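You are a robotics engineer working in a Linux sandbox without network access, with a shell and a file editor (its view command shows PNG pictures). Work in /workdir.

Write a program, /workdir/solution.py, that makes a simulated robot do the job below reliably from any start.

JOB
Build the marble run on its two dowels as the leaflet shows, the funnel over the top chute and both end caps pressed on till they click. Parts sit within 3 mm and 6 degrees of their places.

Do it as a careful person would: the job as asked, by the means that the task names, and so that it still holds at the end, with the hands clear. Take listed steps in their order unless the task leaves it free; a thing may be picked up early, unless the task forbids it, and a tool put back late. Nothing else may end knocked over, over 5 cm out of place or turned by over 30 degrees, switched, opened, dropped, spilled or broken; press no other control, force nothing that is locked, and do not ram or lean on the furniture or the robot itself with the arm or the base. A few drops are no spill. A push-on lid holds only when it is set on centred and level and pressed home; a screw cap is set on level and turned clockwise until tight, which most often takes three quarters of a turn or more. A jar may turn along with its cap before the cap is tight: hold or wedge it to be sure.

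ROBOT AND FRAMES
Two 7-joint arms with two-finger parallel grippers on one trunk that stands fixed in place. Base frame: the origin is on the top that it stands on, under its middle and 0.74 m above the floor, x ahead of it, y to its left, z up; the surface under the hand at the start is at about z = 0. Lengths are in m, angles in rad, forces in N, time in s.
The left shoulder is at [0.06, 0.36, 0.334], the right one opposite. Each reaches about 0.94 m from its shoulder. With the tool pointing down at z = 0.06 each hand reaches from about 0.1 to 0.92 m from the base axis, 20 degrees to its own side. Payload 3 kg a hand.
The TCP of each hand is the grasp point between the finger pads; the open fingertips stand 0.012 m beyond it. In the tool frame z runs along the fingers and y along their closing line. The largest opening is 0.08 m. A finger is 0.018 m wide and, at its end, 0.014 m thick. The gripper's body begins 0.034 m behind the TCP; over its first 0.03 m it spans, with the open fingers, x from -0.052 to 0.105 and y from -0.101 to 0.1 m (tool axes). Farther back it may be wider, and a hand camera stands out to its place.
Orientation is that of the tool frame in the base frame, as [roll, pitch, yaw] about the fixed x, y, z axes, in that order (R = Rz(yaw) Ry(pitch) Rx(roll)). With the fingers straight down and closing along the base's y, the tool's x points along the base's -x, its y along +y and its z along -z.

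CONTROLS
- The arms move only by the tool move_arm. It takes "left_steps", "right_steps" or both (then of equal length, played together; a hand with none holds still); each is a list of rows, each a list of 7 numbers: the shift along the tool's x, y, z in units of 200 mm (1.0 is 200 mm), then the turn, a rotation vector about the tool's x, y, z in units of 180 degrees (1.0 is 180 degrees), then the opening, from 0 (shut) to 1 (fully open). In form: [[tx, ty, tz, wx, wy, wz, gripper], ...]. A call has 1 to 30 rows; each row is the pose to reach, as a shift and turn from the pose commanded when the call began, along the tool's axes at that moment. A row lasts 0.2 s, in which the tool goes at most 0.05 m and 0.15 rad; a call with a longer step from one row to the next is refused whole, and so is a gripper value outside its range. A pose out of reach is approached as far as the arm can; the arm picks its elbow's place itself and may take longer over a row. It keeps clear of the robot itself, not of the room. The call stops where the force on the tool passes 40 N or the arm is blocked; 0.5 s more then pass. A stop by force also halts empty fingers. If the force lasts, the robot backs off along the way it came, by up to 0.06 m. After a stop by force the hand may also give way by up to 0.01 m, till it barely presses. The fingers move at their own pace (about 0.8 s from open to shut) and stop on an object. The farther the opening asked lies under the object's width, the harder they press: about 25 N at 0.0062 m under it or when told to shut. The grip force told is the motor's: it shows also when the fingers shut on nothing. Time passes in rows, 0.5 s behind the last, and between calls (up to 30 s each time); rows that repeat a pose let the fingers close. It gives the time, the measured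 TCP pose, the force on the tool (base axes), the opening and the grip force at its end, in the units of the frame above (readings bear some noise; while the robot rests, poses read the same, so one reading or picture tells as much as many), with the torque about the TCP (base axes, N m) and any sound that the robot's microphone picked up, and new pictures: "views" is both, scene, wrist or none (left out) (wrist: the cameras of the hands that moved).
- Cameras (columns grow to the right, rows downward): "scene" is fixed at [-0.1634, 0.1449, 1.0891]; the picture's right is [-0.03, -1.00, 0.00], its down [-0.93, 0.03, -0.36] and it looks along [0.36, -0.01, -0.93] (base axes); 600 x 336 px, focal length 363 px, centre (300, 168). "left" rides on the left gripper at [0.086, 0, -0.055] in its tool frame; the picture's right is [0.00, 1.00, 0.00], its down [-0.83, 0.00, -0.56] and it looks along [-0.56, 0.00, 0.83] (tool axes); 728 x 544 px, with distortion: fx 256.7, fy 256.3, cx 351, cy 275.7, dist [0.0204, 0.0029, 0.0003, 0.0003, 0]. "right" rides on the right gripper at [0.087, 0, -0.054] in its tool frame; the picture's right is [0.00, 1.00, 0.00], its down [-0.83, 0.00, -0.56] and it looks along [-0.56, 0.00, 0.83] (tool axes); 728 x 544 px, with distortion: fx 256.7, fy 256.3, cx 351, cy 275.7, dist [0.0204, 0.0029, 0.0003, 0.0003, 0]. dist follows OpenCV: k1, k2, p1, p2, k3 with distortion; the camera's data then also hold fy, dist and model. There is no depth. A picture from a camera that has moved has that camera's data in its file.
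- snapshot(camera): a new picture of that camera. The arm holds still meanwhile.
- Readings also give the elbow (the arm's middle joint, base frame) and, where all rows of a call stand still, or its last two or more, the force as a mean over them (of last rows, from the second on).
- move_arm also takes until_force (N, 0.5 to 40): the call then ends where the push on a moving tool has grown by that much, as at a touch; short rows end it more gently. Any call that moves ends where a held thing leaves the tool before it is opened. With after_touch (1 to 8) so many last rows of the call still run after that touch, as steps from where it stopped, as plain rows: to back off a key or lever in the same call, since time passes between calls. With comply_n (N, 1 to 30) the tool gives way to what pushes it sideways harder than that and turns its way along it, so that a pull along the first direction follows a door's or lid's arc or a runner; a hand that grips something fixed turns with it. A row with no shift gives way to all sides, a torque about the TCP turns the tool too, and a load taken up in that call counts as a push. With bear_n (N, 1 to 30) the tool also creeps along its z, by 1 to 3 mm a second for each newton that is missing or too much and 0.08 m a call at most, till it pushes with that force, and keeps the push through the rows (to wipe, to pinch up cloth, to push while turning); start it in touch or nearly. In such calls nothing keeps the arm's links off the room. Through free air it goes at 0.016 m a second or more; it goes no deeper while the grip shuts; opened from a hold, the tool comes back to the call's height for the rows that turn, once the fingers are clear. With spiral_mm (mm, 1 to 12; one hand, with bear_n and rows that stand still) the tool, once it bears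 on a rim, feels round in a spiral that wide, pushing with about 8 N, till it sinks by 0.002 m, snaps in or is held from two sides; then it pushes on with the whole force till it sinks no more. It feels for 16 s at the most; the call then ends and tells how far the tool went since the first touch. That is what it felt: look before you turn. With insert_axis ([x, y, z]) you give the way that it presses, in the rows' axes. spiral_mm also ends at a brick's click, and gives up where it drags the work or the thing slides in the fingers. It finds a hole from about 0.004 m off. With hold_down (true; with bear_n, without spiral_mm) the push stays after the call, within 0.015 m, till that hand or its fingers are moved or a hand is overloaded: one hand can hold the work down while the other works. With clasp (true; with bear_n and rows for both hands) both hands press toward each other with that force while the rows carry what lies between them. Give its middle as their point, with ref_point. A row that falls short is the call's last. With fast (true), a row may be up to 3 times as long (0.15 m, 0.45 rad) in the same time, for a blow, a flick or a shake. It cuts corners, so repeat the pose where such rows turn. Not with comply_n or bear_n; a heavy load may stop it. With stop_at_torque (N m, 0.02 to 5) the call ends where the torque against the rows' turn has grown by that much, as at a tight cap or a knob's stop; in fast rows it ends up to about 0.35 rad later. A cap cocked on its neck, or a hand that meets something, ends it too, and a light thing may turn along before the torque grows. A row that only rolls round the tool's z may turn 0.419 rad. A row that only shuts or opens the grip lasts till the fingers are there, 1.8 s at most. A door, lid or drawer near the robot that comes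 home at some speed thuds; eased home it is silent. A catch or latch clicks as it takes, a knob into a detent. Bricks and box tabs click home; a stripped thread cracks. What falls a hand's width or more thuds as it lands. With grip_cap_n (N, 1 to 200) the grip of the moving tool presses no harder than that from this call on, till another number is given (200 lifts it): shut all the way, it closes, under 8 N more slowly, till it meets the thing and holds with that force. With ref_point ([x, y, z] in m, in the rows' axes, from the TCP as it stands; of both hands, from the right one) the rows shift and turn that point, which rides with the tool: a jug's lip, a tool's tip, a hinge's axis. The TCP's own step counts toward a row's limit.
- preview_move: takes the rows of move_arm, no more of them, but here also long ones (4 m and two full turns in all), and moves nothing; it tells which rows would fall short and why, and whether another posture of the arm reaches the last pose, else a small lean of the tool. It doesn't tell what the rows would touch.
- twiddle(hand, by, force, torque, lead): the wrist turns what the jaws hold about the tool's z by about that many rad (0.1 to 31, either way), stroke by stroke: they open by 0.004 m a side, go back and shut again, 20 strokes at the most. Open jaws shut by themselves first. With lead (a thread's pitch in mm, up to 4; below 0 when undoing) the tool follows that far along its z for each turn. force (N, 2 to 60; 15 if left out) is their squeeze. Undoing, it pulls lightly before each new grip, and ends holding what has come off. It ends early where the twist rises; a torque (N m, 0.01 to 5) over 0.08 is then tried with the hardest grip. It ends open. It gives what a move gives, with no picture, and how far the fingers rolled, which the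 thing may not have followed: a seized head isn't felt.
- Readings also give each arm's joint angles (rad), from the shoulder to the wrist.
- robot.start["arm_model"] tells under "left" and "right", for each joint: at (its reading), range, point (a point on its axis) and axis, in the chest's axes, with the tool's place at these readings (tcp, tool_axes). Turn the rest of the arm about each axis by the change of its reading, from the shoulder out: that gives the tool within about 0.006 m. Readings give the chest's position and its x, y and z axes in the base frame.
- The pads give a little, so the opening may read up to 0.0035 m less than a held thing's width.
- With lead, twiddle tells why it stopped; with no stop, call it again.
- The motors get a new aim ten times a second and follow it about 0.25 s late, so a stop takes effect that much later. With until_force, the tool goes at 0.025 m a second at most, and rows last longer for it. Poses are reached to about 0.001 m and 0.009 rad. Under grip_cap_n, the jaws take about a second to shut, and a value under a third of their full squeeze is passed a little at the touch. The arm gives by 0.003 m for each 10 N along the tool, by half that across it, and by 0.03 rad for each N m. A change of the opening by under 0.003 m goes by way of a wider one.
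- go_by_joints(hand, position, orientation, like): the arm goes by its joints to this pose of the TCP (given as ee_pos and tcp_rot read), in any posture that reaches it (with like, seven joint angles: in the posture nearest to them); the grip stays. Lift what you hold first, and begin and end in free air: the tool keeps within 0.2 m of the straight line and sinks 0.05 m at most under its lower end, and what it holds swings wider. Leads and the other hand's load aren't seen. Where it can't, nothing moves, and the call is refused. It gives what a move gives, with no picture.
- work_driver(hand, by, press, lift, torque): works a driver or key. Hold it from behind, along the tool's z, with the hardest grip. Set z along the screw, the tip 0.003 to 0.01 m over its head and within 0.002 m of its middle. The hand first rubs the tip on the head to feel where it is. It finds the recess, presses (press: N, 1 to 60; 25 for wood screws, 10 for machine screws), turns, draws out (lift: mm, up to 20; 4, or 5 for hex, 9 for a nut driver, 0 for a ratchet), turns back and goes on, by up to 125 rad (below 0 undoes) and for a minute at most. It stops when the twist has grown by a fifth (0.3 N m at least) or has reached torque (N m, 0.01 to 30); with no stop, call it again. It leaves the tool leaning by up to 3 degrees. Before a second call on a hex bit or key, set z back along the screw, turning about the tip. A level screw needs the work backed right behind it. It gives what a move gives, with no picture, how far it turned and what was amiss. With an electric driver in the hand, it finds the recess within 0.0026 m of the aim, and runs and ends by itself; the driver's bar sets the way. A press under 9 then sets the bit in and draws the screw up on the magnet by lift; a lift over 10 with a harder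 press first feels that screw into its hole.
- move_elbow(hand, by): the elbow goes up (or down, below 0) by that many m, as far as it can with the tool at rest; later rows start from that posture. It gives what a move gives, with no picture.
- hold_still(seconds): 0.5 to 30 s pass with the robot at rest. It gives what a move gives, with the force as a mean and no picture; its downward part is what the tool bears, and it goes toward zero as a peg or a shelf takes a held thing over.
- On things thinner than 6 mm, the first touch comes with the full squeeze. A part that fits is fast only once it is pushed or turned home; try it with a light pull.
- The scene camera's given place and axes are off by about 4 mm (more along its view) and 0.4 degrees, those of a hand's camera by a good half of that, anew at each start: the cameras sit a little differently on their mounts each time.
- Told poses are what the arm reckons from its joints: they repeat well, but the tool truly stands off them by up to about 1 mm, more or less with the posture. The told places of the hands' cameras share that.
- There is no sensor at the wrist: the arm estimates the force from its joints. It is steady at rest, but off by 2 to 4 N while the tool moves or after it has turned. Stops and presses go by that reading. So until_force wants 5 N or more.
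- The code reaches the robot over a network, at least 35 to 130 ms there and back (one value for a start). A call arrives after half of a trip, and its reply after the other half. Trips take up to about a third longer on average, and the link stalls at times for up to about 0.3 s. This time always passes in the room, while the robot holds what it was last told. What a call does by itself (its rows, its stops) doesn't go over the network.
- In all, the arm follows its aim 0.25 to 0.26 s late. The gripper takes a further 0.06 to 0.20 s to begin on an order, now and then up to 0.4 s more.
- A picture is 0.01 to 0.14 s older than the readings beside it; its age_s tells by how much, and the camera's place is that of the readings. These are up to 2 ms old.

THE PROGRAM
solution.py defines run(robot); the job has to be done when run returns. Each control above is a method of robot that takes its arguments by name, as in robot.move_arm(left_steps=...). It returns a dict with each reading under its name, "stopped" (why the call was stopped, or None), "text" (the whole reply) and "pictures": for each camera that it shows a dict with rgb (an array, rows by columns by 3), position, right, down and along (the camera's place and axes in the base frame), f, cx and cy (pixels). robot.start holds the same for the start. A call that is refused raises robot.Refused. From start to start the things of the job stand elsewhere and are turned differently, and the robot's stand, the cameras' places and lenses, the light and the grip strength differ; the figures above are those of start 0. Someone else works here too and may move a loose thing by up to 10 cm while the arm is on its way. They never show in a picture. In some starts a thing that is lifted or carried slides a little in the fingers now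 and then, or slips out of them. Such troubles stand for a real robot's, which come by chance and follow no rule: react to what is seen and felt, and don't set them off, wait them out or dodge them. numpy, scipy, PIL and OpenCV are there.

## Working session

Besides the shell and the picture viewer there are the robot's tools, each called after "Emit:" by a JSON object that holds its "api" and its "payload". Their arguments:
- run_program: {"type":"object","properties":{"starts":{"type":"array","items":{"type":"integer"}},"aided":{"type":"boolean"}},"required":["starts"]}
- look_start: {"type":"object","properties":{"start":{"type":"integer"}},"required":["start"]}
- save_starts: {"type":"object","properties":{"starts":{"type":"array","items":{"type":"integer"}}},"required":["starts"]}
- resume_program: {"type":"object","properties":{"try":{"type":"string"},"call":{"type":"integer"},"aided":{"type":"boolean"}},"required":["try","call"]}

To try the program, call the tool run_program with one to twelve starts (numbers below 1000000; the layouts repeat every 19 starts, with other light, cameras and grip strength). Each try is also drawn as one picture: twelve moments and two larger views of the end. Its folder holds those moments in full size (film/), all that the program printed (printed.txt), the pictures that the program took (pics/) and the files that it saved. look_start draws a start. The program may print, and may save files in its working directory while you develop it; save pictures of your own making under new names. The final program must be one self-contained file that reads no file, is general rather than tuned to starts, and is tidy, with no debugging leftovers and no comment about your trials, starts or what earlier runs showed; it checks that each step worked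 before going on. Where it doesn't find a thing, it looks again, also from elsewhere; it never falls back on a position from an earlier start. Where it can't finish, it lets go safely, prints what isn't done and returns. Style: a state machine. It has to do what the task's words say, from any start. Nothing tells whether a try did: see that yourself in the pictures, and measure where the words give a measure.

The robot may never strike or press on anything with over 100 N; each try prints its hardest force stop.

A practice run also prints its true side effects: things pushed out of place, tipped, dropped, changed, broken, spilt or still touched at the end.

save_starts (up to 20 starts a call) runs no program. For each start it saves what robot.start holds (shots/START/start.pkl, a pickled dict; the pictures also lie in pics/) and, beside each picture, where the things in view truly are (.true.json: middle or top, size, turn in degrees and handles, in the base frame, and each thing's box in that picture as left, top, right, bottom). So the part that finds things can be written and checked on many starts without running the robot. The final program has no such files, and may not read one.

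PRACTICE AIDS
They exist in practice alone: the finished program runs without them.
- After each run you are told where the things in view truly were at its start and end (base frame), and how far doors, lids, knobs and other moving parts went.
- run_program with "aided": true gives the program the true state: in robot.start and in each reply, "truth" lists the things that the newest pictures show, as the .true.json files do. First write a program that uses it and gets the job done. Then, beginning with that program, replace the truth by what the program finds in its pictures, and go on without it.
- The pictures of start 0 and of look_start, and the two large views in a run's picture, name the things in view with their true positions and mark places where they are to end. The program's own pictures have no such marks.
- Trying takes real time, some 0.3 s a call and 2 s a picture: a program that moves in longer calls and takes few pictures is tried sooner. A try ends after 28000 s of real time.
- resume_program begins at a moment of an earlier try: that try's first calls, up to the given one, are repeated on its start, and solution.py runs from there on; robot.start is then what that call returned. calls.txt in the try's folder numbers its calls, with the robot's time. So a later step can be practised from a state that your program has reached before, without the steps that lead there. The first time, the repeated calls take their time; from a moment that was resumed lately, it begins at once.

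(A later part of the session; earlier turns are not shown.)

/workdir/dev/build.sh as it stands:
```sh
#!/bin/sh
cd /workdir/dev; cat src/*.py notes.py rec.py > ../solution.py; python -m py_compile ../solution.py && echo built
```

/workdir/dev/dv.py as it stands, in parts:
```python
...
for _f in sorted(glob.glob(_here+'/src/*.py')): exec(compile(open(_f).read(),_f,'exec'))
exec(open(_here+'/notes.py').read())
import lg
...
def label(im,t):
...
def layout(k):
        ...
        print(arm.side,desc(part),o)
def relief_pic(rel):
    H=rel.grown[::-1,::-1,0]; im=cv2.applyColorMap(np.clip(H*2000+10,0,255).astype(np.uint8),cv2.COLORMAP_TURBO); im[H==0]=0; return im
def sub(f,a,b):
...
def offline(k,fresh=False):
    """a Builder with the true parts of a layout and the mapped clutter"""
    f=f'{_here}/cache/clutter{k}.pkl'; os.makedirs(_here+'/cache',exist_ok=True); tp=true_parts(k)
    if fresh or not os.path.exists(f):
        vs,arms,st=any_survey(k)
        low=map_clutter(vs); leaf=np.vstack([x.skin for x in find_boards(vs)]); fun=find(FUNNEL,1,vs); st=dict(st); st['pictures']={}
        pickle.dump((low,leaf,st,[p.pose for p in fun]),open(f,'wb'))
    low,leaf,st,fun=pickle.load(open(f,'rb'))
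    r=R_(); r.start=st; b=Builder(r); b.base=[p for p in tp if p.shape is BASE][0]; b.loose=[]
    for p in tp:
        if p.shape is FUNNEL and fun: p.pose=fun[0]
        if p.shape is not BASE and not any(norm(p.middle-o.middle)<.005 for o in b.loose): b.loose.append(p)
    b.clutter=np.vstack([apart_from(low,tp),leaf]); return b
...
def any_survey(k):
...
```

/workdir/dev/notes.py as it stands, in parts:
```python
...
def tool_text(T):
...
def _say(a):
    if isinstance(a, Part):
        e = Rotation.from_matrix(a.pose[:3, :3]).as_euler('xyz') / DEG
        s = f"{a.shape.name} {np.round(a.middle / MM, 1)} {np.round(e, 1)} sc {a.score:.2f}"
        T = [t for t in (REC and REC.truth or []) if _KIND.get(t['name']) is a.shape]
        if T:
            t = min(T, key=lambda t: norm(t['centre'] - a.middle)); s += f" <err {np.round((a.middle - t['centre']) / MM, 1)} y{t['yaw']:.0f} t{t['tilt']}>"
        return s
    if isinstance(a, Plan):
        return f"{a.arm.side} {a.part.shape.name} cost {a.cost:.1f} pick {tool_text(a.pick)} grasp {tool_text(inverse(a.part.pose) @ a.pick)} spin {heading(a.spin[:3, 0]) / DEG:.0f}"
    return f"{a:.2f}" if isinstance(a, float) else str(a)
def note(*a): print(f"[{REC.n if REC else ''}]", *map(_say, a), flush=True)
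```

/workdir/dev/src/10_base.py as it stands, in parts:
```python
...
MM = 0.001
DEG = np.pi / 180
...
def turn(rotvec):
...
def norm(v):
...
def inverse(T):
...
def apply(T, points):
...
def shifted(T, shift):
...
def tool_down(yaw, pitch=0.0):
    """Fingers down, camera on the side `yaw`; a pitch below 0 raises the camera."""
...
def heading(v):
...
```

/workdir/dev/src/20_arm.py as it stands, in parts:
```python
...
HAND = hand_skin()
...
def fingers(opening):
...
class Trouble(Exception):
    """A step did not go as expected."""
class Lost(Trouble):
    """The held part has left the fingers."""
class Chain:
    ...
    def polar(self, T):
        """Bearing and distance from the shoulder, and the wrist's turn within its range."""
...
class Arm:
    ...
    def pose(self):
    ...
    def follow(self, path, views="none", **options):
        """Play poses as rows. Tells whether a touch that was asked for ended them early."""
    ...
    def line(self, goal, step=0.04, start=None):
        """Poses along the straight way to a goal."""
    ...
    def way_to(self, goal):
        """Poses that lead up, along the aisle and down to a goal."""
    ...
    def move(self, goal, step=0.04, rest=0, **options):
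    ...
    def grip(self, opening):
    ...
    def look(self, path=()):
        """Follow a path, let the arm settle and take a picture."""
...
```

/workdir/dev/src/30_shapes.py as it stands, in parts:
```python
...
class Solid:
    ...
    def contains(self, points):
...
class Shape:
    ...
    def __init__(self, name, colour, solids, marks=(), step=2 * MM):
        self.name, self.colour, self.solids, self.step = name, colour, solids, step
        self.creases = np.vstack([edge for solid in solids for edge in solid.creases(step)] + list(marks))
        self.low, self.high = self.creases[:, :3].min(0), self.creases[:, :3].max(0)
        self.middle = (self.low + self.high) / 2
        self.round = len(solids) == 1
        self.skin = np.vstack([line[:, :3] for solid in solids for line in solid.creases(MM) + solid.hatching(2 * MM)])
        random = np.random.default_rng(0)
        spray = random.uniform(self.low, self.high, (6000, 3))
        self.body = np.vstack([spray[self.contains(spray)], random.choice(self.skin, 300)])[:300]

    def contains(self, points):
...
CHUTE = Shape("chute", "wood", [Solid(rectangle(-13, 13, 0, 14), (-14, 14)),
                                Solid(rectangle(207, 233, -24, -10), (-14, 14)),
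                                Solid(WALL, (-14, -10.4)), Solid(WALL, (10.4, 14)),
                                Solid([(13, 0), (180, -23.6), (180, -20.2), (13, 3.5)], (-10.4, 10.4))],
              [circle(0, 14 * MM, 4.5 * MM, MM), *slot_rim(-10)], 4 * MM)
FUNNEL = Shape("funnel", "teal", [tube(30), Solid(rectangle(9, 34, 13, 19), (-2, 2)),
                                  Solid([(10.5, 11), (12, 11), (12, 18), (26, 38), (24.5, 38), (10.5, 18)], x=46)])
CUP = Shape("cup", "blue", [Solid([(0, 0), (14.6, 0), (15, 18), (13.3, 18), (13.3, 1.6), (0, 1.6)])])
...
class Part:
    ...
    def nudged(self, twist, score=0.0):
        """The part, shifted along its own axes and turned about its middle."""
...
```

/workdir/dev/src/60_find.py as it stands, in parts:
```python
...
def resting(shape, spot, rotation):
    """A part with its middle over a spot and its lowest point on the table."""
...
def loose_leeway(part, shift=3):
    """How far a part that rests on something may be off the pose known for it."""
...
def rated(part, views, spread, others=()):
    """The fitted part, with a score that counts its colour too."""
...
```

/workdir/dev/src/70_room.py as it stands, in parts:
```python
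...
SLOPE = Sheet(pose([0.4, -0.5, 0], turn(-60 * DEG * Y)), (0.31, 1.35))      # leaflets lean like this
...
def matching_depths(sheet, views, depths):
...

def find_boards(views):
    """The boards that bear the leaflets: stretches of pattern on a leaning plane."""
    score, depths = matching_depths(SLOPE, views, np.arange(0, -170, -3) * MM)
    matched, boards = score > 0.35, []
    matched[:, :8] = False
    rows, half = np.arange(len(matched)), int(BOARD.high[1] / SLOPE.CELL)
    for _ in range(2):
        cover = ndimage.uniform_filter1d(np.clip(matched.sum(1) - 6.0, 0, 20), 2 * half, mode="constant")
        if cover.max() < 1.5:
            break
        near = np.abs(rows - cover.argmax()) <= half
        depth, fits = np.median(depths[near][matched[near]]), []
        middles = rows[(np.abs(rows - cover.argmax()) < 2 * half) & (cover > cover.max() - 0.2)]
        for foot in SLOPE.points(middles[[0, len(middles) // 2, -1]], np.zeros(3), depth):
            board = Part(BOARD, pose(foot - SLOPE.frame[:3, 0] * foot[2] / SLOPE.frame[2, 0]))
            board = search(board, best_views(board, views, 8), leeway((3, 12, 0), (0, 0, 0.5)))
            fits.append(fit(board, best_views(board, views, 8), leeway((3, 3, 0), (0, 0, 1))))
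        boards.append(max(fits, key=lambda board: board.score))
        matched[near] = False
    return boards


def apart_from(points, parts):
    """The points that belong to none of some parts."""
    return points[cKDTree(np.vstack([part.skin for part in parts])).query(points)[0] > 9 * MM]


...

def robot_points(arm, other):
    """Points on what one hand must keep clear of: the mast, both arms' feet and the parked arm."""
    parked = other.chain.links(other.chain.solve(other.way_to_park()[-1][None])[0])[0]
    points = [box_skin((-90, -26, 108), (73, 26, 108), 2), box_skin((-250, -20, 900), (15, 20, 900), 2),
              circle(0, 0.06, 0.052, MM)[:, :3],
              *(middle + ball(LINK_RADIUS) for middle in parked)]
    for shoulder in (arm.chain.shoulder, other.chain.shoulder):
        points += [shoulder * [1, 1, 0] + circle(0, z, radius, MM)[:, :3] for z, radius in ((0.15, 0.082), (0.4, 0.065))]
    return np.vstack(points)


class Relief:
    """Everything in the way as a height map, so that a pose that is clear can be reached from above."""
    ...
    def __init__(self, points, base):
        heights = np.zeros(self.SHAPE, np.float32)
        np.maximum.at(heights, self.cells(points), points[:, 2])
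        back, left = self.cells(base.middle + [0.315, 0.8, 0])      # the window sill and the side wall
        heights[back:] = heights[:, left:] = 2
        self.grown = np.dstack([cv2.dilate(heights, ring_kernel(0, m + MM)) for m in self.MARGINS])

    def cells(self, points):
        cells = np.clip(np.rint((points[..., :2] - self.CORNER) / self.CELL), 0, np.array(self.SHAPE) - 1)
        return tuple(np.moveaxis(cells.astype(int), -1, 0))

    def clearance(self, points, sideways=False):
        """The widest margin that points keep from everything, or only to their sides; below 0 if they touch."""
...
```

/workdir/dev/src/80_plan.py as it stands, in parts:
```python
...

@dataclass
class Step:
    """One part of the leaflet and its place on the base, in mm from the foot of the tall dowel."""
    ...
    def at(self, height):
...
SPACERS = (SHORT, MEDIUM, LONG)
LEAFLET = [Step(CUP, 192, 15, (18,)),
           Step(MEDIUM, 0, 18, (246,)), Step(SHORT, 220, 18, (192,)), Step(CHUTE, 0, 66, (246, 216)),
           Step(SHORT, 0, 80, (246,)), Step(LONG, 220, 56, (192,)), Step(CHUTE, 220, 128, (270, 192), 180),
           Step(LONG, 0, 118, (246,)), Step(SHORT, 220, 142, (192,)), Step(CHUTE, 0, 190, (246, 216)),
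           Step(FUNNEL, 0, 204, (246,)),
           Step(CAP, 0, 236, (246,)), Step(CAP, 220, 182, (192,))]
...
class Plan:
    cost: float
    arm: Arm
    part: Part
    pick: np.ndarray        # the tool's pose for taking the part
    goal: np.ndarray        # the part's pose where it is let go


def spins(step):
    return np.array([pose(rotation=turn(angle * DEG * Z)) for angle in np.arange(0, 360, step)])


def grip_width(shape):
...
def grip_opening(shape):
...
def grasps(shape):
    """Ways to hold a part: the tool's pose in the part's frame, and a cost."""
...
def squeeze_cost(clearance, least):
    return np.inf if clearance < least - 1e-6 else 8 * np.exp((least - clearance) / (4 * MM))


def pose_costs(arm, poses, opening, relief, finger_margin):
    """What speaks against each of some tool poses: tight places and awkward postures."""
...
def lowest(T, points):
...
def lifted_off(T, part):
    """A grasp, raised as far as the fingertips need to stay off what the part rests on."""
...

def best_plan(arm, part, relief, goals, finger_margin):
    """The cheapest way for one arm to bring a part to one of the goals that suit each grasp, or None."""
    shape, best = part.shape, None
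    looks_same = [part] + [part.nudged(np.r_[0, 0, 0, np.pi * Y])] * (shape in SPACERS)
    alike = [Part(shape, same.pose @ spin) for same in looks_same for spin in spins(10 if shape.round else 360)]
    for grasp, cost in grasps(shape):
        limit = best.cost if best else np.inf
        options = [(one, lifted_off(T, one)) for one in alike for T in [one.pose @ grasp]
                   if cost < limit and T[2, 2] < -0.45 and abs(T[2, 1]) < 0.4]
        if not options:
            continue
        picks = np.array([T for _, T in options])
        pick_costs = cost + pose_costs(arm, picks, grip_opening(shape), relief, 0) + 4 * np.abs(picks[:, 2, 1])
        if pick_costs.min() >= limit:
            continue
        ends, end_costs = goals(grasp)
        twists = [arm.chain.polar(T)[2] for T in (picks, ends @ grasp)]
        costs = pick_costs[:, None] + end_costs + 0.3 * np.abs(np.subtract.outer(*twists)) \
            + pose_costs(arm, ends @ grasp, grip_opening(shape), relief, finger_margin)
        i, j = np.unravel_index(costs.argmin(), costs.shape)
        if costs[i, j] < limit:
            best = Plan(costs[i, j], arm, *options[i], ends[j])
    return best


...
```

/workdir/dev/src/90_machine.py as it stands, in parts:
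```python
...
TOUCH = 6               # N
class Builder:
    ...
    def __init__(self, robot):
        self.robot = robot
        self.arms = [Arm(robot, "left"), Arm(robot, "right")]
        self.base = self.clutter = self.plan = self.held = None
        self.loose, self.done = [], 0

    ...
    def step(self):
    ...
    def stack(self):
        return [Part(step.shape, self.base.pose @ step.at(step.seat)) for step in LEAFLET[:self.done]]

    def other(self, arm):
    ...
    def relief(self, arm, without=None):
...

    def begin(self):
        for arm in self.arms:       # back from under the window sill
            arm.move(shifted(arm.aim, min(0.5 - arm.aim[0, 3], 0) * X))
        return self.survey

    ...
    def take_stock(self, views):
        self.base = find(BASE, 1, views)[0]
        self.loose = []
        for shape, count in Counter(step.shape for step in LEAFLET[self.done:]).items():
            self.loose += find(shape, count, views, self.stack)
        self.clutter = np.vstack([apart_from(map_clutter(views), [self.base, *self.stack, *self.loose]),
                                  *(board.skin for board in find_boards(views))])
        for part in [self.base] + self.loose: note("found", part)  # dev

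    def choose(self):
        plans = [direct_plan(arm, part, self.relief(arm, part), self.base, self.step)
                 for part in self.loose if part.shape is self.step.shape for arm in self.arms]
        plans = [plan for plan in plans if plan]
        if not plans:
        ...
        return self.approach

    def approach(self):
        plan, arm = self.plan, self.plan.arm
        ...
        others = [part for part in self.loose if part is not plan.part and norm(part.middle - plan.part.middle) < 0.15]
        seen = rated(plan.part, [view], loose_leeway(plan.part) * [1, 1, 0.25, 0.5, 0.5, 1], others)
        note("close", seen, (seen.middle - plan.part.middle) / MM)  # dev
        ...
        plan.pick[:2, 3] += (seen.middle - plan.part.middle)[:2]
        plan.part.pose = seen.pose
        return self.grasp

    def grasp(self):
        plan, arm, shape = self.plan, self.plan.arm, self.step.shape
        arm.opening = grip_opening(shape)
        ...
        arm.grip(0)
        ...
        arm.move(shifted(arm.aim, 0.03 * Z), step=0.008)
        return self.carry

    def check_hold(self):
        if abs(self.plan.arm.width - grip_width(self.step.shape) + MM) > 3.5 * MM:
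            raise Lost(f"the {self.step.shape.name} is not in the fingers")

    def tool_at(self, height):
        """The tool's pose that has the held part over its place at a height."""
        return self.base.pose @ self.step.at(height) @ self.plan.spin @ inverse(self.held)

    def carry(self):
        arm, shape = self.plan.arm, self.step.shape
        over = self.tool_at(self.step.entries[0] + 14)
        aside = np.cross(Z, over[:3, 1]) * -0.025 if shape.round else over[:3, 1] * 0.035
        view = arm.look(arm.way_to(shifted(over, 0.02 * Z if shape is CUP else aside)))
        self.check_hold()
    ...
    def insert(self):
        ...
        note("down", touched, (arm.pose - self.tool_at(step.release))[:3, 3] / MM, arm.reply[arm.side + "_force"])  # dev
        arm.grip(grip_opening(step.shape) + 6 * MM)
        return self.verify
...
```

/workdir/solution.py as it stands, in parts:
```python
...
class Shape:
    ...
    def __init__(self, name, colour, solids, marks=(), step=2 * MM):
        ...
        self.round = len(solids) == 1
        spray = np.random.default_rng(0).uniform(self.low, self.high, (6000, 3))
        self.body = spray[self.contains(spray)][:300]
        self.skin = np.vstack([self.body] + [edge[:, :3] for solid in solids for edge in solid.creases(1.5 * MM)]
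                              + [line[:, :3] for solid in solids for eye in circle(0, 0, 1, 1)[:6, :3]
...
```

View /tmp/a.png

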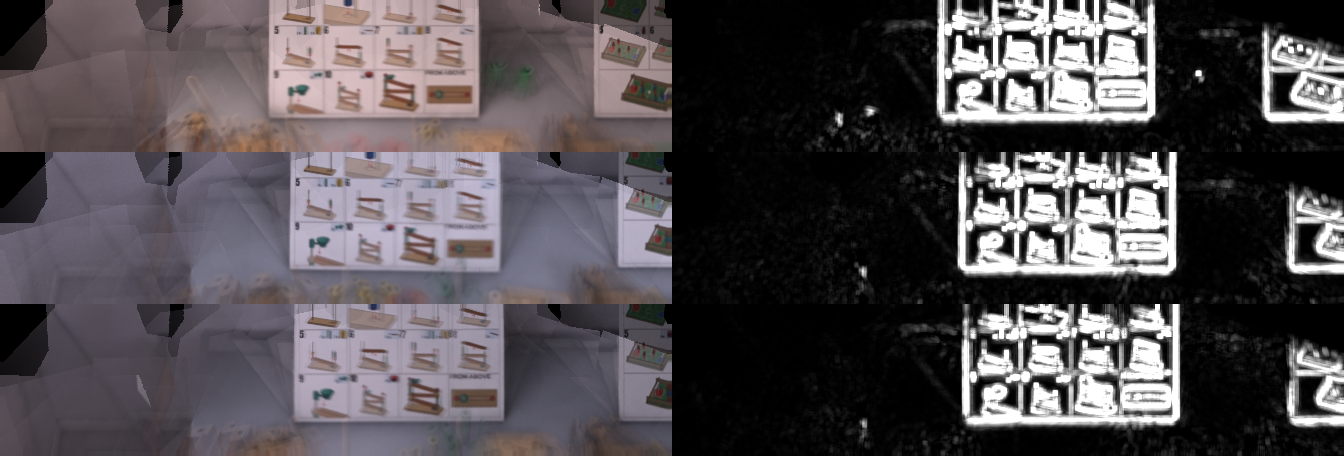

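```bash
cd /workdir/dev; python - <<'E'
from dv import sub
s=open('src/70_room.py').read()
a=s.index("def find_boards"); b=s.index("def apart_from")
s=s[:a]+'''def map_leaflets(views):
    """Points on each leaflet: a large patch of pattern on a leaning plane."""
    score, depths = matching_depths(SLOPE, views, np.arange(0, -170, -3) * MM)
    matched, leaflets = score > 0.35, []
    matched[:, :8] = False
    while matched.sum() > 800:
        values, counts = np.unique(depths[matched], return_counts=True)
        flush = matched & (np.abs(depths - values[counts.argmax()]) < 13 * MM)
        patches, count = ndimage.label(ndimage.binary_dilation(flush, iterations=3))
        for rows, columns in (np.nonzero(flush & (patches == patch + 1)) for patch in range(count)):
            if len(rows) > 500:
                plane = np.polyfit(rows, depths[rows, columns], 1)
                rows, columns = np.mgrid[rows.min() + 3:rows.max() - 2, :200].reshape(2, -1)
                points = SLOPE.points(rows, columns, np.polyval(plane, rows))
                leaflets.append(points[points[:, 2] < LEAFLET_HEIGHT])
        matched &= ~flush
    return leaflets


'''+s[b:]
a=s.index("BOARD = "); b=s.index("\n",a)
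s=s[:a]+"LEAFLET_HEIGHT = 0.267"+s[b:]
open('src/70_room.py','w').write(s)
sub('src/90_machine.py',"*(board.skin for board in find_boards(views))","*map_leaflets(views)")
sub('dv.py',"[x.skin for x in find_boards(vs)]","map_leaflets(vs)")
sub('src/30_shapes.py',"""        random = np.random.default_rng(0)
        spray = random.uniform(self.low, self.high, (6000, 3))
        self.body = np.vstack([spray[self.contains(spray)], random.choice(self.skin, 300)])[:300]
""","""        spray = np.random.default_rng(0).uniform(self.low, self.high, (6000, 3))
        self.body = spray[self.contains(spray)][:300]
""")
E
cat > t15.py <<'E'
from dv import *
import sys
for k in map(int,sys.argv[1:]):
    vs,arms,st=any_survey(k); t=time.time(); B=map_leaflets(vs); T=[x for x in layout(k) if 'leaflet' in x['name']]
    print(k,[(round(x['centre'][0]*1000-96.5),round(x['centre'][1]*1000)-210,round(x['centre'][1]*1000)+210) for x in T],[(round(np.median(p[:,0]-p[:,2]*.57735)*1000),round(p[:,1].min()*1000),round(p[:,1].max()*1000)) for p in B],f'{time.time()-t:.1f}',flush=True)
E
rm cache/*; export OMP_NUM_THREADS=1 OPENBLAS_NUM_THREADS=1; (python t15.py 0 1 2 3 4 5 > /tmp/o1 2>&1 &  python t15.py 10 12 16 9 > /tmp/o2 2>&1; wait); cat /tmp/o1 /tmp/o2;  python t12.py 0,5,232,-246 0,5,221,-305 1,2,195,-261 1,5,206,-239 3,5,234,-253 14,5,217,-290 16,1,223,-263 18,1,186,-263 2>/dev/null
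```

```text
0 [(532, -115, 305)] [(530, -494, -344), (529, -116, 306), (410, -46, 126)] 1.6
1 [(526, -115, 305)] [(523, -116, 308), (473, 212, 340)] 1.1
2 [(526, -159, 261)] [(531, -494, -394), (524, -160, 264), (410, -96, 174)] 1.7
3 [(532, 135, 555), (532, -515, -95)] [(529, -340, -94), (529, 134, 430)] 1.0
4 [(532, -165, 255)] [(532, -494, -394), (529, -166, 256), (410, -96, 174)] 1.6
5 [(524, -204, 216)] [(521, -212, 216)] 1.1
10 [(532, -165, 255)] [(529, -172, 256)] 1.1
12 [(528, -152, 268)] [(524, -154, 270)] 1.2
16 [(532, 35, 455), (532, -615, -195)] [(529, -442, -194), (529, 34, 448)] 1.2
9 [(482, -115, 305)] [(479, -116, 180)] 0.6
0 long spacer   [ 598. -151.   -0.] [   0.    0. -106.] 0.00
   [ 598 -151   58] yaw 224 pitch 29 h4 f2 l 28 28 r 28 28
   [ 598 -151   58] yaw 214 pitch 29 h4 f0 l 28 28 r 28 28
   [ 598 -151   58] yaw 224 pitch 37 h0 f2 l 28 28 r 28 28
   [ 598 -151   58] yaw 214 pitch 37 h0 f0 l 28 28 r 28 28
   [ 598 -151   58] yaw 234 pitch 37 h0 f0 l 28 28 r 28 28
0 long spacer   [ 587. -210.   -0.] [  0.   0. -59.] 0.00
   [ 587 -210   58] yaw 211 pitch 14 h20 f20 l 28 28 r 28 28
   [ 587 -210   58] yaw 211 pitch 7 h14 f20 l 28 X r 28 28
   [ 587 -210   58] yaw 41 pitch -14 h14 f20 l 28 X r 28 28
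   [ 587 -210   58] yaw 221 pitch 14 h14 f20 l 28 X r 28 28
   [ 587 -210   58] yaw 31 pitch -21 h14 f20 l 28 28 r 28 28
1 short spacer  [ 550.9 -223.9    9. ] [-41.  90.   0.] 0.00
   [ 562 -214   13] yaw 41 pitch -0 h-2 f0 l 28 28 r 28 28
   [ 562 -214   14] yaw 221 pitch 0 h-2 f0 l 28 28 r 28 28
   [ 562 -214   16] yaw 41 pitch 61 h-2 f-2 l X -2 r -2 -2
   [ 562 -214   20] yaw 41 pitch 61 h-2 f-2 l X X r -2 -2
   [ 562 -214   24] yaw 41 pitch 60 h-2 f-2 l X X r -2 -2
1 long spacer   [ 572. -194.   -0.] [  0.   0. -51.] 0.00
   [ 572 -194   58] yaw 29 pitch -37 h28 f28 l 20 28 r X 28
   [ 572 -194   58] yaw 39 pitch -37 h28 f28 l 28 28 r 28 28
   [ 572 -194   58] yaw 49 pitch -37 h28 f28 l 28 X r 28 28
   [ 572 -194   58] yaw 29 pitch -45 h28 f28 l 20 28 r X 28
   [ 572 -194   58] yaw 39 pitch -45 h28 f28 l 28 28 r X 28
3 long spacer   [599.  92.   0.] [  0.   0. 172.] 0.00
   [599  92  58] yaw 42 pitch -60 h20 f10 l 28 28 r X 28
   [599  92  58] yaw 222 pitch 29 h10 f10 l 28 28 r 28 28
   [599  92  58] yaw 52 pitch -60 h10 f10 l 28 28 r X 28
   [599  92  58] yaw 32 pitch -60 h14 f6 l 28 28 r X 28
   [599  92  58] yaw 32 pitch -45 h10 f6 l 28 28 r 28 28
14 long spacer   [ 583. -295.   -0.] [  0.   0. -29.] 0.00
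   [ 583 -295   58] yaw 221 pitch 14 h20 f28 l X X r 28 28
   [ 583 -295   58] yaw 31 pitch -21 h20 f28 l X X r 28 28
   [ 583 -295   58] yaw 31 pitch -29 h20 f28 l X X r 28 28
   [ 583 -295   58] yaw 41 pitch -29 h20 f28 l X X r 28 28
   [ 583 -295   58] yaw 211 pitch 7 h14 f28 l X X r 28 28
16 medium spacer [589. -18.  -0.] [   0.    0. -157.] 0.00
   [589 -18  34] yaw 43 pitch -45 h14 f20 l 28 28 r X 28
   [589 -18  34] yaw 33 pitch -45 h14 f14 l 28 28 r X 28
   [589 -18  34] yaw 53 pitch -45 h10 f20 l 28 28 r -2 28
   [589 -18  34] yaw 33 pitch -37 h10 f14 l 28 28 r 10 28
   [589 -18  34] yaw 223 pitch 14 h6 f20 l 28 28 r 28 28
18 medium spacer [ 551. -218.    0.] [   0.    0. -132.] 0.00
   [ 551 -218   34] yaw 88 pitch -14 h14 f28 l 28 X r 28 28
   [ 551 -218   34] yaw 88 pitch -21 h14 f28 l X X r 28 28
   [ 551 -218   34] yaw 88 pitch -29 h14 f28 l X X r 28 28
   [ 551 -218   34] yaw 268 pitch 29 h14 f28 l X X r 28 28
   [ 551 -218   34] yaw 88 pitch -37 h14 f28 l X X r 28 28
```

```bash
cd /workdir/dev; python - <<'E'
from dv import sub
sub('src/70_room.py',"if len(rows) > 500:","if len(rows) > 500 and columns.std() > 12:")
sub('src/70_room.py','''    def cells(self''','''    def open_spots(self, footprint, count=3):
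        """Places between the robot and the base that leave most room round a footprint."""
        spots = self.middle * [1, 1, 0] + np.mgrid[-0.24:-0.115:0.01, -0.25:0.25:0.01, :1].reshape(3, -1).T
        low, high = (cv2.distanceTransform(np.uint8(self.grown[..., 0] < z), cv2.DIST_L2, 5)
                     [self.cells(spots[:, None] + footprint)].min(1) * self.CELL for z in (3 * MM, 35 * MM))
        merit, best = np.minimum(low, 0.04) + 0.2 * np.minimum(high, 0.13) - 0.02 * norm(spots - self.middle), []
        merit[(low < 8 * MM) | (spots[:, 0] < 0.12)] = -np.inf
        while len(best) < count and merit.max() > -np.inf:
            best.append(spots[merit.argmax()])
            merit[norm(spots - best[-1]) < 0.05] = -np.inf
        return best

    def cells(self''')
sub('src/70_room.py','''        heights = np.zeros(self.SHAPE, np.float32)
''','''        self.middle = base.middle
        heights = np.zeros(self.SHAPE, np.float32)
''')
s=open('src/80_plan.py').read()
s=s[:s.index("def best_plan")]+'''def goals_on_base(base, step):
    """The poses in which a step's part may be let go on the base, and their costs, for any grasp."""
    turns = spins(7.5 if step.shape is CUP else 15 if step.shape.round else 360)
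    return lambda grasp: (base.pose @ step.at(step.release) @ turns, 0, 2 * MM if step.shape is CUP else -np.inf)


def goals_on_table(shape, relief):
    """The poses in which a part may be set down in the open, as upright as a grasp allows."""
    spots = relief.open_spots((shape.body[:60] - shape.middle) @ turn(90 * DEG * Z))
    up = turn({CHUTE: 6.6, FUNNEL: -14}.get(shape, 0) * DEG * Y) @ Z
    tools = np.array([tool_down(90 * DEG, pitch * DEG) for pitch in range(-45, 30)])

    def goals(grasp):
        turns = tools @ grasp[:3, :3].T
        tilts = np.arccos(np.clip(turns[:, 2] @ up, -1, 1))
        if shape in SPACERS:        # a spacer that leans would topple
            tilts = 10 * np.minimum(tilts, np.abs(tilts - 90 * DEG) + 5 * DEG)
        ends = [resting(shape, spot, spin[:3, :3] @ turns[tilts.argmin()]).pose
                for spot in spots for spin in spins(180 if shape is CHUTE else 20)]
        ends = [shifted(T, max(MM - lowest(T @ grasp, fingers(grip_opening(shape))), 0) * Z) for T in ends]
        return np.reshape(ends, (-1, 4, 4)), 6 * tilts.min(), 0
    return goals


def rate_goals(arm, shape, grasp, relief, goals, picks):
    """The goals that suit a grasp, and the cost of bringing the part to each from each of some tool poses."""
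    ends, cost, finger_margin = goals(grasp)
    twists = [arm.chain.polar(T)[2] for T in (picks, ends @ grasp)]
    return ends, (cost + pose_costs(arm, ends @ grasp, grip_opening(shape), relief, finger_margin)
                  + 0.3 * np.abs(np.subtract.outer(*twists)))


def best_plan(arm, part, relief, goals):
    """The cheapest way for one arm to bring a part to one of its goals; its cost is infinite if there is none."""
    shape, best = part.shape, Plan(np.inf, arm, part)
    looks_same = [part] + [part.nudged(np.r_[0, 0, 0, np.pi * Y])] * (shape in SPACERS)
    alike = [same.pose @ spin for same in looks_same for spin in spins(10 if shape.round else 360)]
    for grasp, cost in grasps(shape):
        options = [(P, lifted_off(T, part)) for P in alike for T in [P @ grasp]
                   if cost < best.cost and T[2, 2] < -0.45 and abs(T[2, 1]) < 0.4]
        if not options:
            continue
        picks = np.array([T for _, T in options])
        pick_costs = cost + pose_costs(arm, picks, grip_opening(shape), relief, 0) + 4 * np.abs(picks[:, 2, 1])
        if pick_costs.min() < best.cost:
            ends, costs = rate_goals(arm, shape, grasp, relief, goals, picks)
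            costs += pick_costs[:, None]
            if costs.min(initial=np.inf) < best.cost:
                i, j = np.unravel_index(costs.argmin(), costs.shape)
                best = Plan(costs[i, j], arm, part, *options[i], ends[j], goals)
    return best


def cheapest(plans):
    return min(plans, key=lambda plan: plan.cost, default=Plan(np.inf))
'''
a=s.index("    arm: Arm\n"); b=s.index("def spins")
s=s[:a]+'''    arm: Arm = None
    part: Part = None
    source: np.ndarray = None       # the part's pose, of those that look alike the one to grasp it by
    pick: np.ndarray = None         # the tool's pose for taking it
    goal: np.ndarray = None         # the part's pose where it is let go
    goals: object = None            # what else would do

    def __bool__(self):
        return bool(self.cost < np.inf)


'''+s[b:]
open('src/80_plan.py','w').write(s)
s=open('src/90_machine.py').read()
a=s.index("    def choose"); b=s.index("    def approach")
s=s[:a]+'''    def direct(self, part, done=None, loose=None):
        done = self.done if done is None else done
        return cheapest(best_plan(arm, part, self.relief(arm, part, done, loose), goals_on_base(self.base, LEAFLET[done]))
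                        for arm in self.arms)

    def detour(self, part, loose=None):
        return cheapest(best_plan(arm, part, relief, goals_on_table(part.shape, relief))
                        for arm in self.arms for relief in [self.relief(arm, part, self.done, loose)])

    def cost_later(self, part):
        """How hard a part will be to take at the last step that can use it."""
        last = max(number for number, step in enumerate(LEAFLET) if step.shape is part.shape)
        if part not in self.later:
            self.later[part] = min(self.direct(part, last, []).cost, 25)
        return self.later[part]

    def choose(self):
        wanted = [part for part in self.loose if part.shape is self.step.shape]
        others = [part for part in self.loose if part not in wanted]
        plan = min(map(self.direct, wanted), key=lambda plan: plan.cost - 0.9 * self.cost_later(plan.part))
        self.final = bool(plan)
        plan = plan or cheapest(map(self.detour, wanted))
        if not plan:        # clear away a neighbour that is in the hand's way
            wish = cheapest(self.detour(part, []) for part in wanted)
            if wish:
                hand = apply(wish.pick, np.vstack([HAND, fingers(grip_opening(wish.part.shape))]))
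                plan = cheapest(self.detour(part) for part in self.loose if part is not wish.part
                                and Relief(part.skin, self.base).clearance(hand, sideways=True) < 6 * MM)
        elif self.step.shape is CHUTE:      # first fetch out what the growing run would shut in
            fetch = cheapest(self.detour(part) for part in others if self.cost_later(part) > 12
                             and self.detour(part, []).cost < self.cost_later(part) - 5)
            plan, self.final = fetch or plan, self.final and not fetch
        if not plan:
            raise Trouble(f"no way to take the {self.step.shape.name}")
        self.plan = plan
        note("STEP", self.done, "" if self.final else "DETOUR", self.plan)  # dev
        return self.approach

'''+s[b:]
a=s.index("    def relief"); b=s.index("    def begin")
s=s[:a]+'''    def relief(self, arm, without, done, loose=None):
        parts = [self.base, *built(self.base, done), *(self.loose if loose is None else loose)]
        return Relief(np.vstack([self.clutter, robot_points(arm, self.other(arm)),
                                 *(part.skin for part in parts if part is not without)]), self.base)

'''+s[b:]
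s=s.replace("return [Part(step.shape, self.base.pose @ step.at(step.seat)) for step in LEAFLET[:self.done]]","return built(self.base, self.done)")
s=s.replace("self.loose, self.done = [], 0","self.loose, self.later, self.done, self.final = [], {}, 0, False")
open('src/90_machine.py','w').write(s)
sub('src/80_plan.py','''@dataclass
class Plan''','''def built(base, done):
    return [Part(step.shape, base.pose @ step.at(step.seat)) for step in LEAFLET[:done]]


@dataclass
class Plan''')
sub('src/70_room.py',"def robot_points","@cache\ndef robot_points")
sub('src/80_plan.py',"    return np.inf if clearance < least - 1e-6 else","    return np.inf if clearance < least - 1e-6 else")
E
cat > t11.py <<'E'
import dv
from dv import *
import sys
dv.note=lambda *a:None
for k in map(int,sys.argv[1:]):
    b=offline(k); o=f'{k:2d}'; t=time.time(); n=0
    try:
      while b.done<13 and n<22:
        b.choose(); p=b.plan; b.loose.remove(p.part); n+=1
        if b.final: b.done+=1; o+=f' {p.part.shape.name[:2]}{p.arm.side[0].upper()}{p.cost:.0f}'
        else: b.loose.append(Part(p.part.shape,p.goal)); o+=f' [{p.part.shape.name[:2]}{p.arm.side[0].upper()}{p.cost:.0f}>{p.goal[0,3]*1000:.0f},{p.goal[1,3]*1000:.0f}]'
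    except Trouble as e: o+=' FAIL '+str(e)
    print(o,f'{time.time()-t:.0f}s',flush=True)
E
cat > two.sh <<'E'
#!/bin/bash
export OMP_NUM_THREADS=1 OPENBLAS_NUM_THREADS=1; s=$1; shift; n=$(( ($#+1)/2 ))
(python $s "${@:1:$n}" > /tmp/o1 2>&1 & python $s "${@:$((n+1))}" > /tmp/o2 2>&1; wait); cat /tmp/o1 /tmp/o2
E
chmod +x two.sh; rm cache/*; ./two.sh t11.py 0 1 2 3 4 5 6 7 8 9 10 12 13 14 15 16 17 18
```

```text
 0 [cuL8>175,-35] cuL7 meR0 shR6 chL21 shR0 loR1 chR6 loL6 shL0 chL1 fuR3 enR4 enL6 27s
 1 cuL6 meL0 shL1 chL14 shL1 loL0 chL5 loR0 shL4 FAIL no way to take the chute 18s
 2 cuL6 meR1 shR2 chL4 shR6 loL0 chL9 loR1 shL6 chR2 fuR3 enR0 enL6 22s
 3 cuL14 meL1 shR2 chL7 shL8 loL1 chL8 loL3 shL4 chL3 fuL4 enL9 enR1 27s
 4 cuL6 meL1 shL2 chR5 shR4 loL0 chR6 loL0 shL2 chR2 fuR3 enR0 enR1 29s
 5 cuL7 meL0 shR5 chL18 shL1 loL0 chL4 loR1 FAIL no way to take the short spacer 18s
 6 cuL6 meL3 shL3 [enR1>215,105] chL8 shL4 loL0 chL2 loL0 shL0 chL4 fuL3 enR0 enR0 30s
 7 cuL9 meR1 shL1 chR10 shR1 loL0 chL7 loR6 shR4 chL10 fuR3 enR0 enL0 21s
 8 cuL7 meL1 shR0 chL15 shL1 loL0 chR6 loR0 shR6 chL2 fuR5 enR1 enL4 21s
 9 cuL9 meL2 shL1 chL11 shR2 loL0 chL2 loR1 shR6 chR16 fuR3 enR1 enR1 26s
10 cuR31 meL1 shL1 chL8 shR1 loL0 chL11 loR0 shL6 chL9 fuL4 enR1 enL2 20s
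12 cuL10 meL1 shR1 chL10 shR1 loL0 chL7 loL1 shR0 chR4 fuR6 enR0 enL0 23s
13 cuL16 meR0 shL1 chL9 shR3 loL0 chL10 loL2 shL0 chR2 FAIL no way to take the funnel 19s
14 cuL6 meL1 shL1 chL10 shL1 loL0 chR5 loR1 shL1 chR1 fuR4 enR1 enL0 30s
15 cuL6 meL0 shL2 chL13 shR0 loL0 chR6 loL1 shR4 chR1 fuR6 enR1 enL1 24s
16 cuL19 meL3 shR1 chL19 shR4 loR0 chL4 loR1 shL4 chL7 fuL6 enR1 enR0 27s
17 [cuR5>205,-145] cuL6 meR0 shR4 chL20 shL1 loR0 chL11 loR0 shL7 chR13 fuR2 enL1 enL4 24s
18 cuL8 meR1 shL1 chR4 shL8 loR1 chL9 loL0 shL6 chR4 fuR3 enR0 enL0 25s
```

```bash
cd /workdir/dev; python - <<'E'
from dv import sub
f='src/90_machine.py'
sub(f,"""        seen = rated(plan.part, [view], loose""","""        seen = rated(Part(plan.part.shape, plan.source), [view], loose""")
sub(f,"        plan.part.pose = seen.pose\n","        plan.part.pose = plan.source = seen.pose\n")
sub(f,"plan, arm, shape = self.plan, self.plan.arm, self.step.shape","plan, arm, shape = self.plan, self.plan.arm, self.plan.part.shape")
sub(f,"""        if abs(self.plan.arm.width - grip_width(self.step.shape) + MM) > 3.5 * MM:
            raise Lost(f"the {self.step.shape.name} is not in the fingers")""","""        if abs(self.plan.arm.width - grip_width(self.plan.part.shape) + MM) > 3.5 * MM:
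            raise Lost(f"the {self.plan.part.shape.name} is not in the fingers")""")
sub(f,"""        return self.base.pose @ self.step.at(height) @ self.plan.spin @ inverse(self.held)
""","""        place = self.base.pose @ self.step.at(height)
        if self.step.shape.round:
            place = pose(place[:3, 3], self.plan.goal[:3, :3])
        return place @ inverse(self.held)

    def set_down(self):
        plan, arm = self.plan, self.plan.arm
        down = plan.goal @ inverse(self.held)
        arm.follow(arm.way_to(shifted(down, 0.015 * Z)))
        self.check_hold()
        arm.move(down, step=0.003, rest=2, until_force=TOUCH)
        arm.grip(grip_opening(plan.part.shape) + 4 * MM)
        view = arm.look(arm.line(shifted(arm.aim, 0.07 * Z), 0.015))
        part = Part(plan.part.shape, plan.goal)
        part = rated(part, [view], loose_leeway(part) * [1, 1, 0.25, 0.5, 0.5, 1])
        note("set down", part)  # dev
        self.loose[self.loose.index(plan.part)] = part
        return self.choose
""")
sub(f,"        return self.carry\n","        return self.carry if self.final else self.set_down\n")
sub(f,"""        over = self.tool_at(self.step.entries[0] + 14)
        aside = np.cross(Z, over[:3, 1]) * -0.025 if shape.round else over[:3, 1] * 0.035
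        view = arm.look(arm.way_to(shifted(over, 0.02 * Z if shape is CUP else aside)))""","""        over = self.tool_at(self.step.entries[0] + 22)
        view = arm.look(arm.way_to(shifted(over, over[:3, 1] * (0 if shape.round else 0.035))))""")
sub(f,"arm.grip(grip_opening(step.shape) + 6 * MM)","arm.grip(grip_opening(step.shape))")
sub('notes.py',"grasp {tool_text(inverse(a.part.pose) @ a.pick)} spin {heading(a.spin[:3, 0]) / DEG:.0f}","grasp {tool_text(inverse(a.source) @ a.pick)} to {tool_text(a.goal @ inverse(a.source) @ a.pick)}")
E
./build.sh
```

```text
built
```

Emit:
{"api": "run_program", "payload": {"starts": [23,4,19], "aided": true}}

```text
start 23: the program ran to its end; ended at 534 s after 171 calls; force stops 0; side effects: run short2 is still touched; picture: runs/014_start23/film.png
truly, at the start (base frame, m): catch cup middle [0.265, 0.019, 0.009], turned -37.0 degrees; short spacer middle [0.307, -0.22, 0.016], turned -79.0 degrees; medium spacer middle [0.196, -0.242, 0.024], turned -110.0 degrees; marble chute middle [0.361, 0.343, 0.034], turned -168.0 degrees; short spacer middle [0.143, -0.223, 0.012], turned 177.0 degrees; long spacer middle [0.488, -0.083, 0.036], turned -155.0 degrees; marble chute middle [0.37, 0.296, 0.034], turned -168.0 degrees; short spacer middle [0.47, -0.027, 0.012], turned -138.0 degrees; long spacer middle [0.287, -0.137, 0.04], turned -176.0 degrees; marble chute middle [0.185, 0.194, 0.013], turned 85.0 degrees; marble funnel middle [0.2, -0.131, 0.014], turned -56.0 degrees; red end cap middle [0.25, 0.148, 0.007], turned 153.0 degrees; red end cap middle [0.152, -0.04, 0.007], turned -68.0 degrees; marble run leaflet middle [0.629, 0.045, 0.133], turned -90.0 degrees; marble run base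 middle [0.365, 0.045, 0.123], turned -90.0 degrees; chute rest middle [0.37, 0.296, 0.022], turned -78.0 degrees
truly, at the end (base frame, m): catch cup middle [0.366, -0.036, 0.023], turned -81.0 degrees; medium spacer middle [0.365, 0.156, 0.042], turned -60.0 degrees; marble chute middle [0.365, 0.047, 0.126], turned 90.0 degrees; short spacer middle [0.144, -0.224, 0.142], turned 177.0 degrees; long spacer middle [0.365, 0.156, 0.154], turned -130.0 degrees; marble chute middle [0.37, 0.296, 0.034], turned -168.0 degrees; long spacer middle [0.366, -0.064, 0.092], turned -164.0 degrees; marble chute middle [0.366, 0.047, 0.064], turned -90.0 degrees; marble funnel middle [0.2, -0.131, 0.014], turned -56.0 degrees; red end cap middle [0.25, 0.148, 0.007], turned 153.0 degrees; red end cap middle [0.152, -0.04, 0.007], turned -68.0 degrees; long rail middle [0.365, -0.309, 0.027], turned 0.0 degrees; long rail middle [0.365, -0.343, 0.027], turned 0.0 degrees; spacer rack middle [0.365, -0.185, 0.015], turned -90.0 degrees; rail stand middle [0.365, -0.36, 0.008], turned -90.0 degrees; end rail middle [0.365, -0.377, 0.02], turned 0.0 degrees

start 4: the program ran to its end; ended at 467 s after 143 calls; force stops 0; side effects: run chute1 is still touched; picture: runs/014_start4/film.png
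truly, at the start (base frame, m): catch cup middle [0.266, 0.018, 0.009], turned -37.0 degrees; short spacer middle [0.307, -0.22, 0.016], turned -79.0 degrees; medium spacer middle [0.196, -0.242, 0.024], turned -110.0 degrees; marble chute middle [0.361, 0.343, 0.034], turned -168.0 degrees; short spacer middle [0.143, -0.223, 0.012], turned 177.0 degrees; long spacer middle [0.488, -0.083, 0.036], turned -155.0 degrees; marble chute middle [0.371, 0.296, 0.034], turned -168.0 degrees; short spacer middle [0.47, -0.027, 0.012], turned -138.0 degrees; long spacer middle [0.287, -0.137, 0.04], turned -176.0 degrees; marble chute middle [0.185, 0.194, 0.013], turned 85.0 degrees; marble funnel middle [0.2, -0.131, 0.014], turned -56.0 degrees; red end cap middle [0.25, 0.148, 0.007], turned 153.0 degrees; red end cap middle [0.152, -0.04, 0.007], turned -68.0 degrees; marble run leaflet middle [0.629, 0.045, 0.133], turned -90.0 degrees; marble run base middle [0.365, 0.045, 0.123], turned -90.0 degrees; spacer rack middle [0.365, -0.185, 0.015], turned -90.0 degrees
truly, at the end (base frame, m): catch cup middle [0.366, -0.036, 0.023], turned -89.0 degrees; short spacer middle [0.366, 0.156, 0.092], turned -40.0 degrees; medium spacer middle [0.365, 0.156, 0.042], turned -57.0 degrees; marble chute middle [0.364, 0.048, 0.265], turned 90.0 degrees; short spacer middle [0.143, -0.223, 0.012], turned 177.0 degrees; long spacer middle [0.488, -0.083, 0.036], turned -155.0 degrees; marble chute middle [0.371, 0.296, 0.034], turned -168.0 degrees; short spacer middle [0.366, -0.064, 0.03], turned -144.0 degrees; long spacer middle [0.366, -0.064, 0.092], turned -164.0 degrees; marble chute middle [0.365, 0.046, 0.064], turned -90.0 degrees; marble funnel middle [0.2,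 -0.131, 0.014], turned -56.0 degrees; red end cap middle [0.25, 0.148, 0.007], turned 153.0 degrees; red end cap middle [0.152, -0.04, 0.007], turned -68.0 degrees; marble run base middle [0.365, 0.046, 0.123], turned -90.0 degrees; marble run leaflet middle [0.629, 0.045, 0.133], turned -90.0 degrees; spacer rack middle [0.365, -0.185, 0.015], turned -90.0 degrees

start 19: the program ran to its end; ended at 122 s after 30 calls; force stops 0; side effects: none; picture: runs/014_start19/film.png
truly, at the start (base frame, m): catch cup middle [0.094, -0.013, 0.009], turned 116.0 degrees; short spacer middle [0.266, -0.015, 0.012], turned -46.0 degrees; medium spacer middle [0.196, 0.07, 0.024], turned 163.0 degrees; marble chute middle [0.412, 0.471, 0.013], turned -12.0 degrees; short spacer middle [0.502, -0.029, 0.012], turned 148.0 degrees; long spacer middle [0.598, -0.151, 0.036], turned -106.0 degrees; marble chute middle [0.369, 0.335, 0.034], turned -173.0 degrees; short spacer middle [0.224, 0.147, 0.012], turned 57.0 degrees; long spacer middle [0.587, -0.21, 0.036], turned -59.0 degrees; marble chute middle [0.375, 0.287, 0.034], turned -173.0 degrees; marble funnel middle [0.246, -0.156, 0.018], turned -53.0 degrees; red end cap middle [0.477, 0.12, 0.007], turned 174.0 degrees; red end cap middle [0.467, 0.05, 0.007], turned 144.0 degrees; marble run leaflet middle [0.629, 0.095, 0.133], turned -90.0 degrees; marble run base middle [0.365, 0.095, 0.123], turned -90.0 degrees; chute rest middle [0.369, 0.335, 0.022], turned -83.0 degrees
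truly, at the end (base frame, m): catch cup middle [0.094, -0.013, 0.009], turned 116.0 degrees; medium spacer middle [0.196, 0.07, 0.024], turned 163.0 degrees; marble chute middle [0.412, 0.471, 0.013], turned -12.0 degrees; long spacer middle [0.598, -0.151, 0.036], turned -106.0 degrees; short spacer middle [0.224, 0.147, 0.012], turned 57.0 degrees; long spacer middle [0.587, -0.21, 0.036], turned -59.0 degrees; marble run base middle [0.365, 0.095, 0.123], turned -90.0 degrees; spacer rack middle [0.365, -0.135, 0.015], turned -90.0 degrees; long rail middle [0.365, -0.259, 0.027], turned 0.0 degrees; long rail middle [0.365, -0.293, 0.027], turned 0.0 degrees; rail stand middle [0.365, -0.31, 0.008], turned -90.0 degrees; end rail middle [0.365, -0.327, 0.02], turned 0.0 degrees; end rail middle [0.365, -0.361, 0.02], turned 0.0 degrees
```

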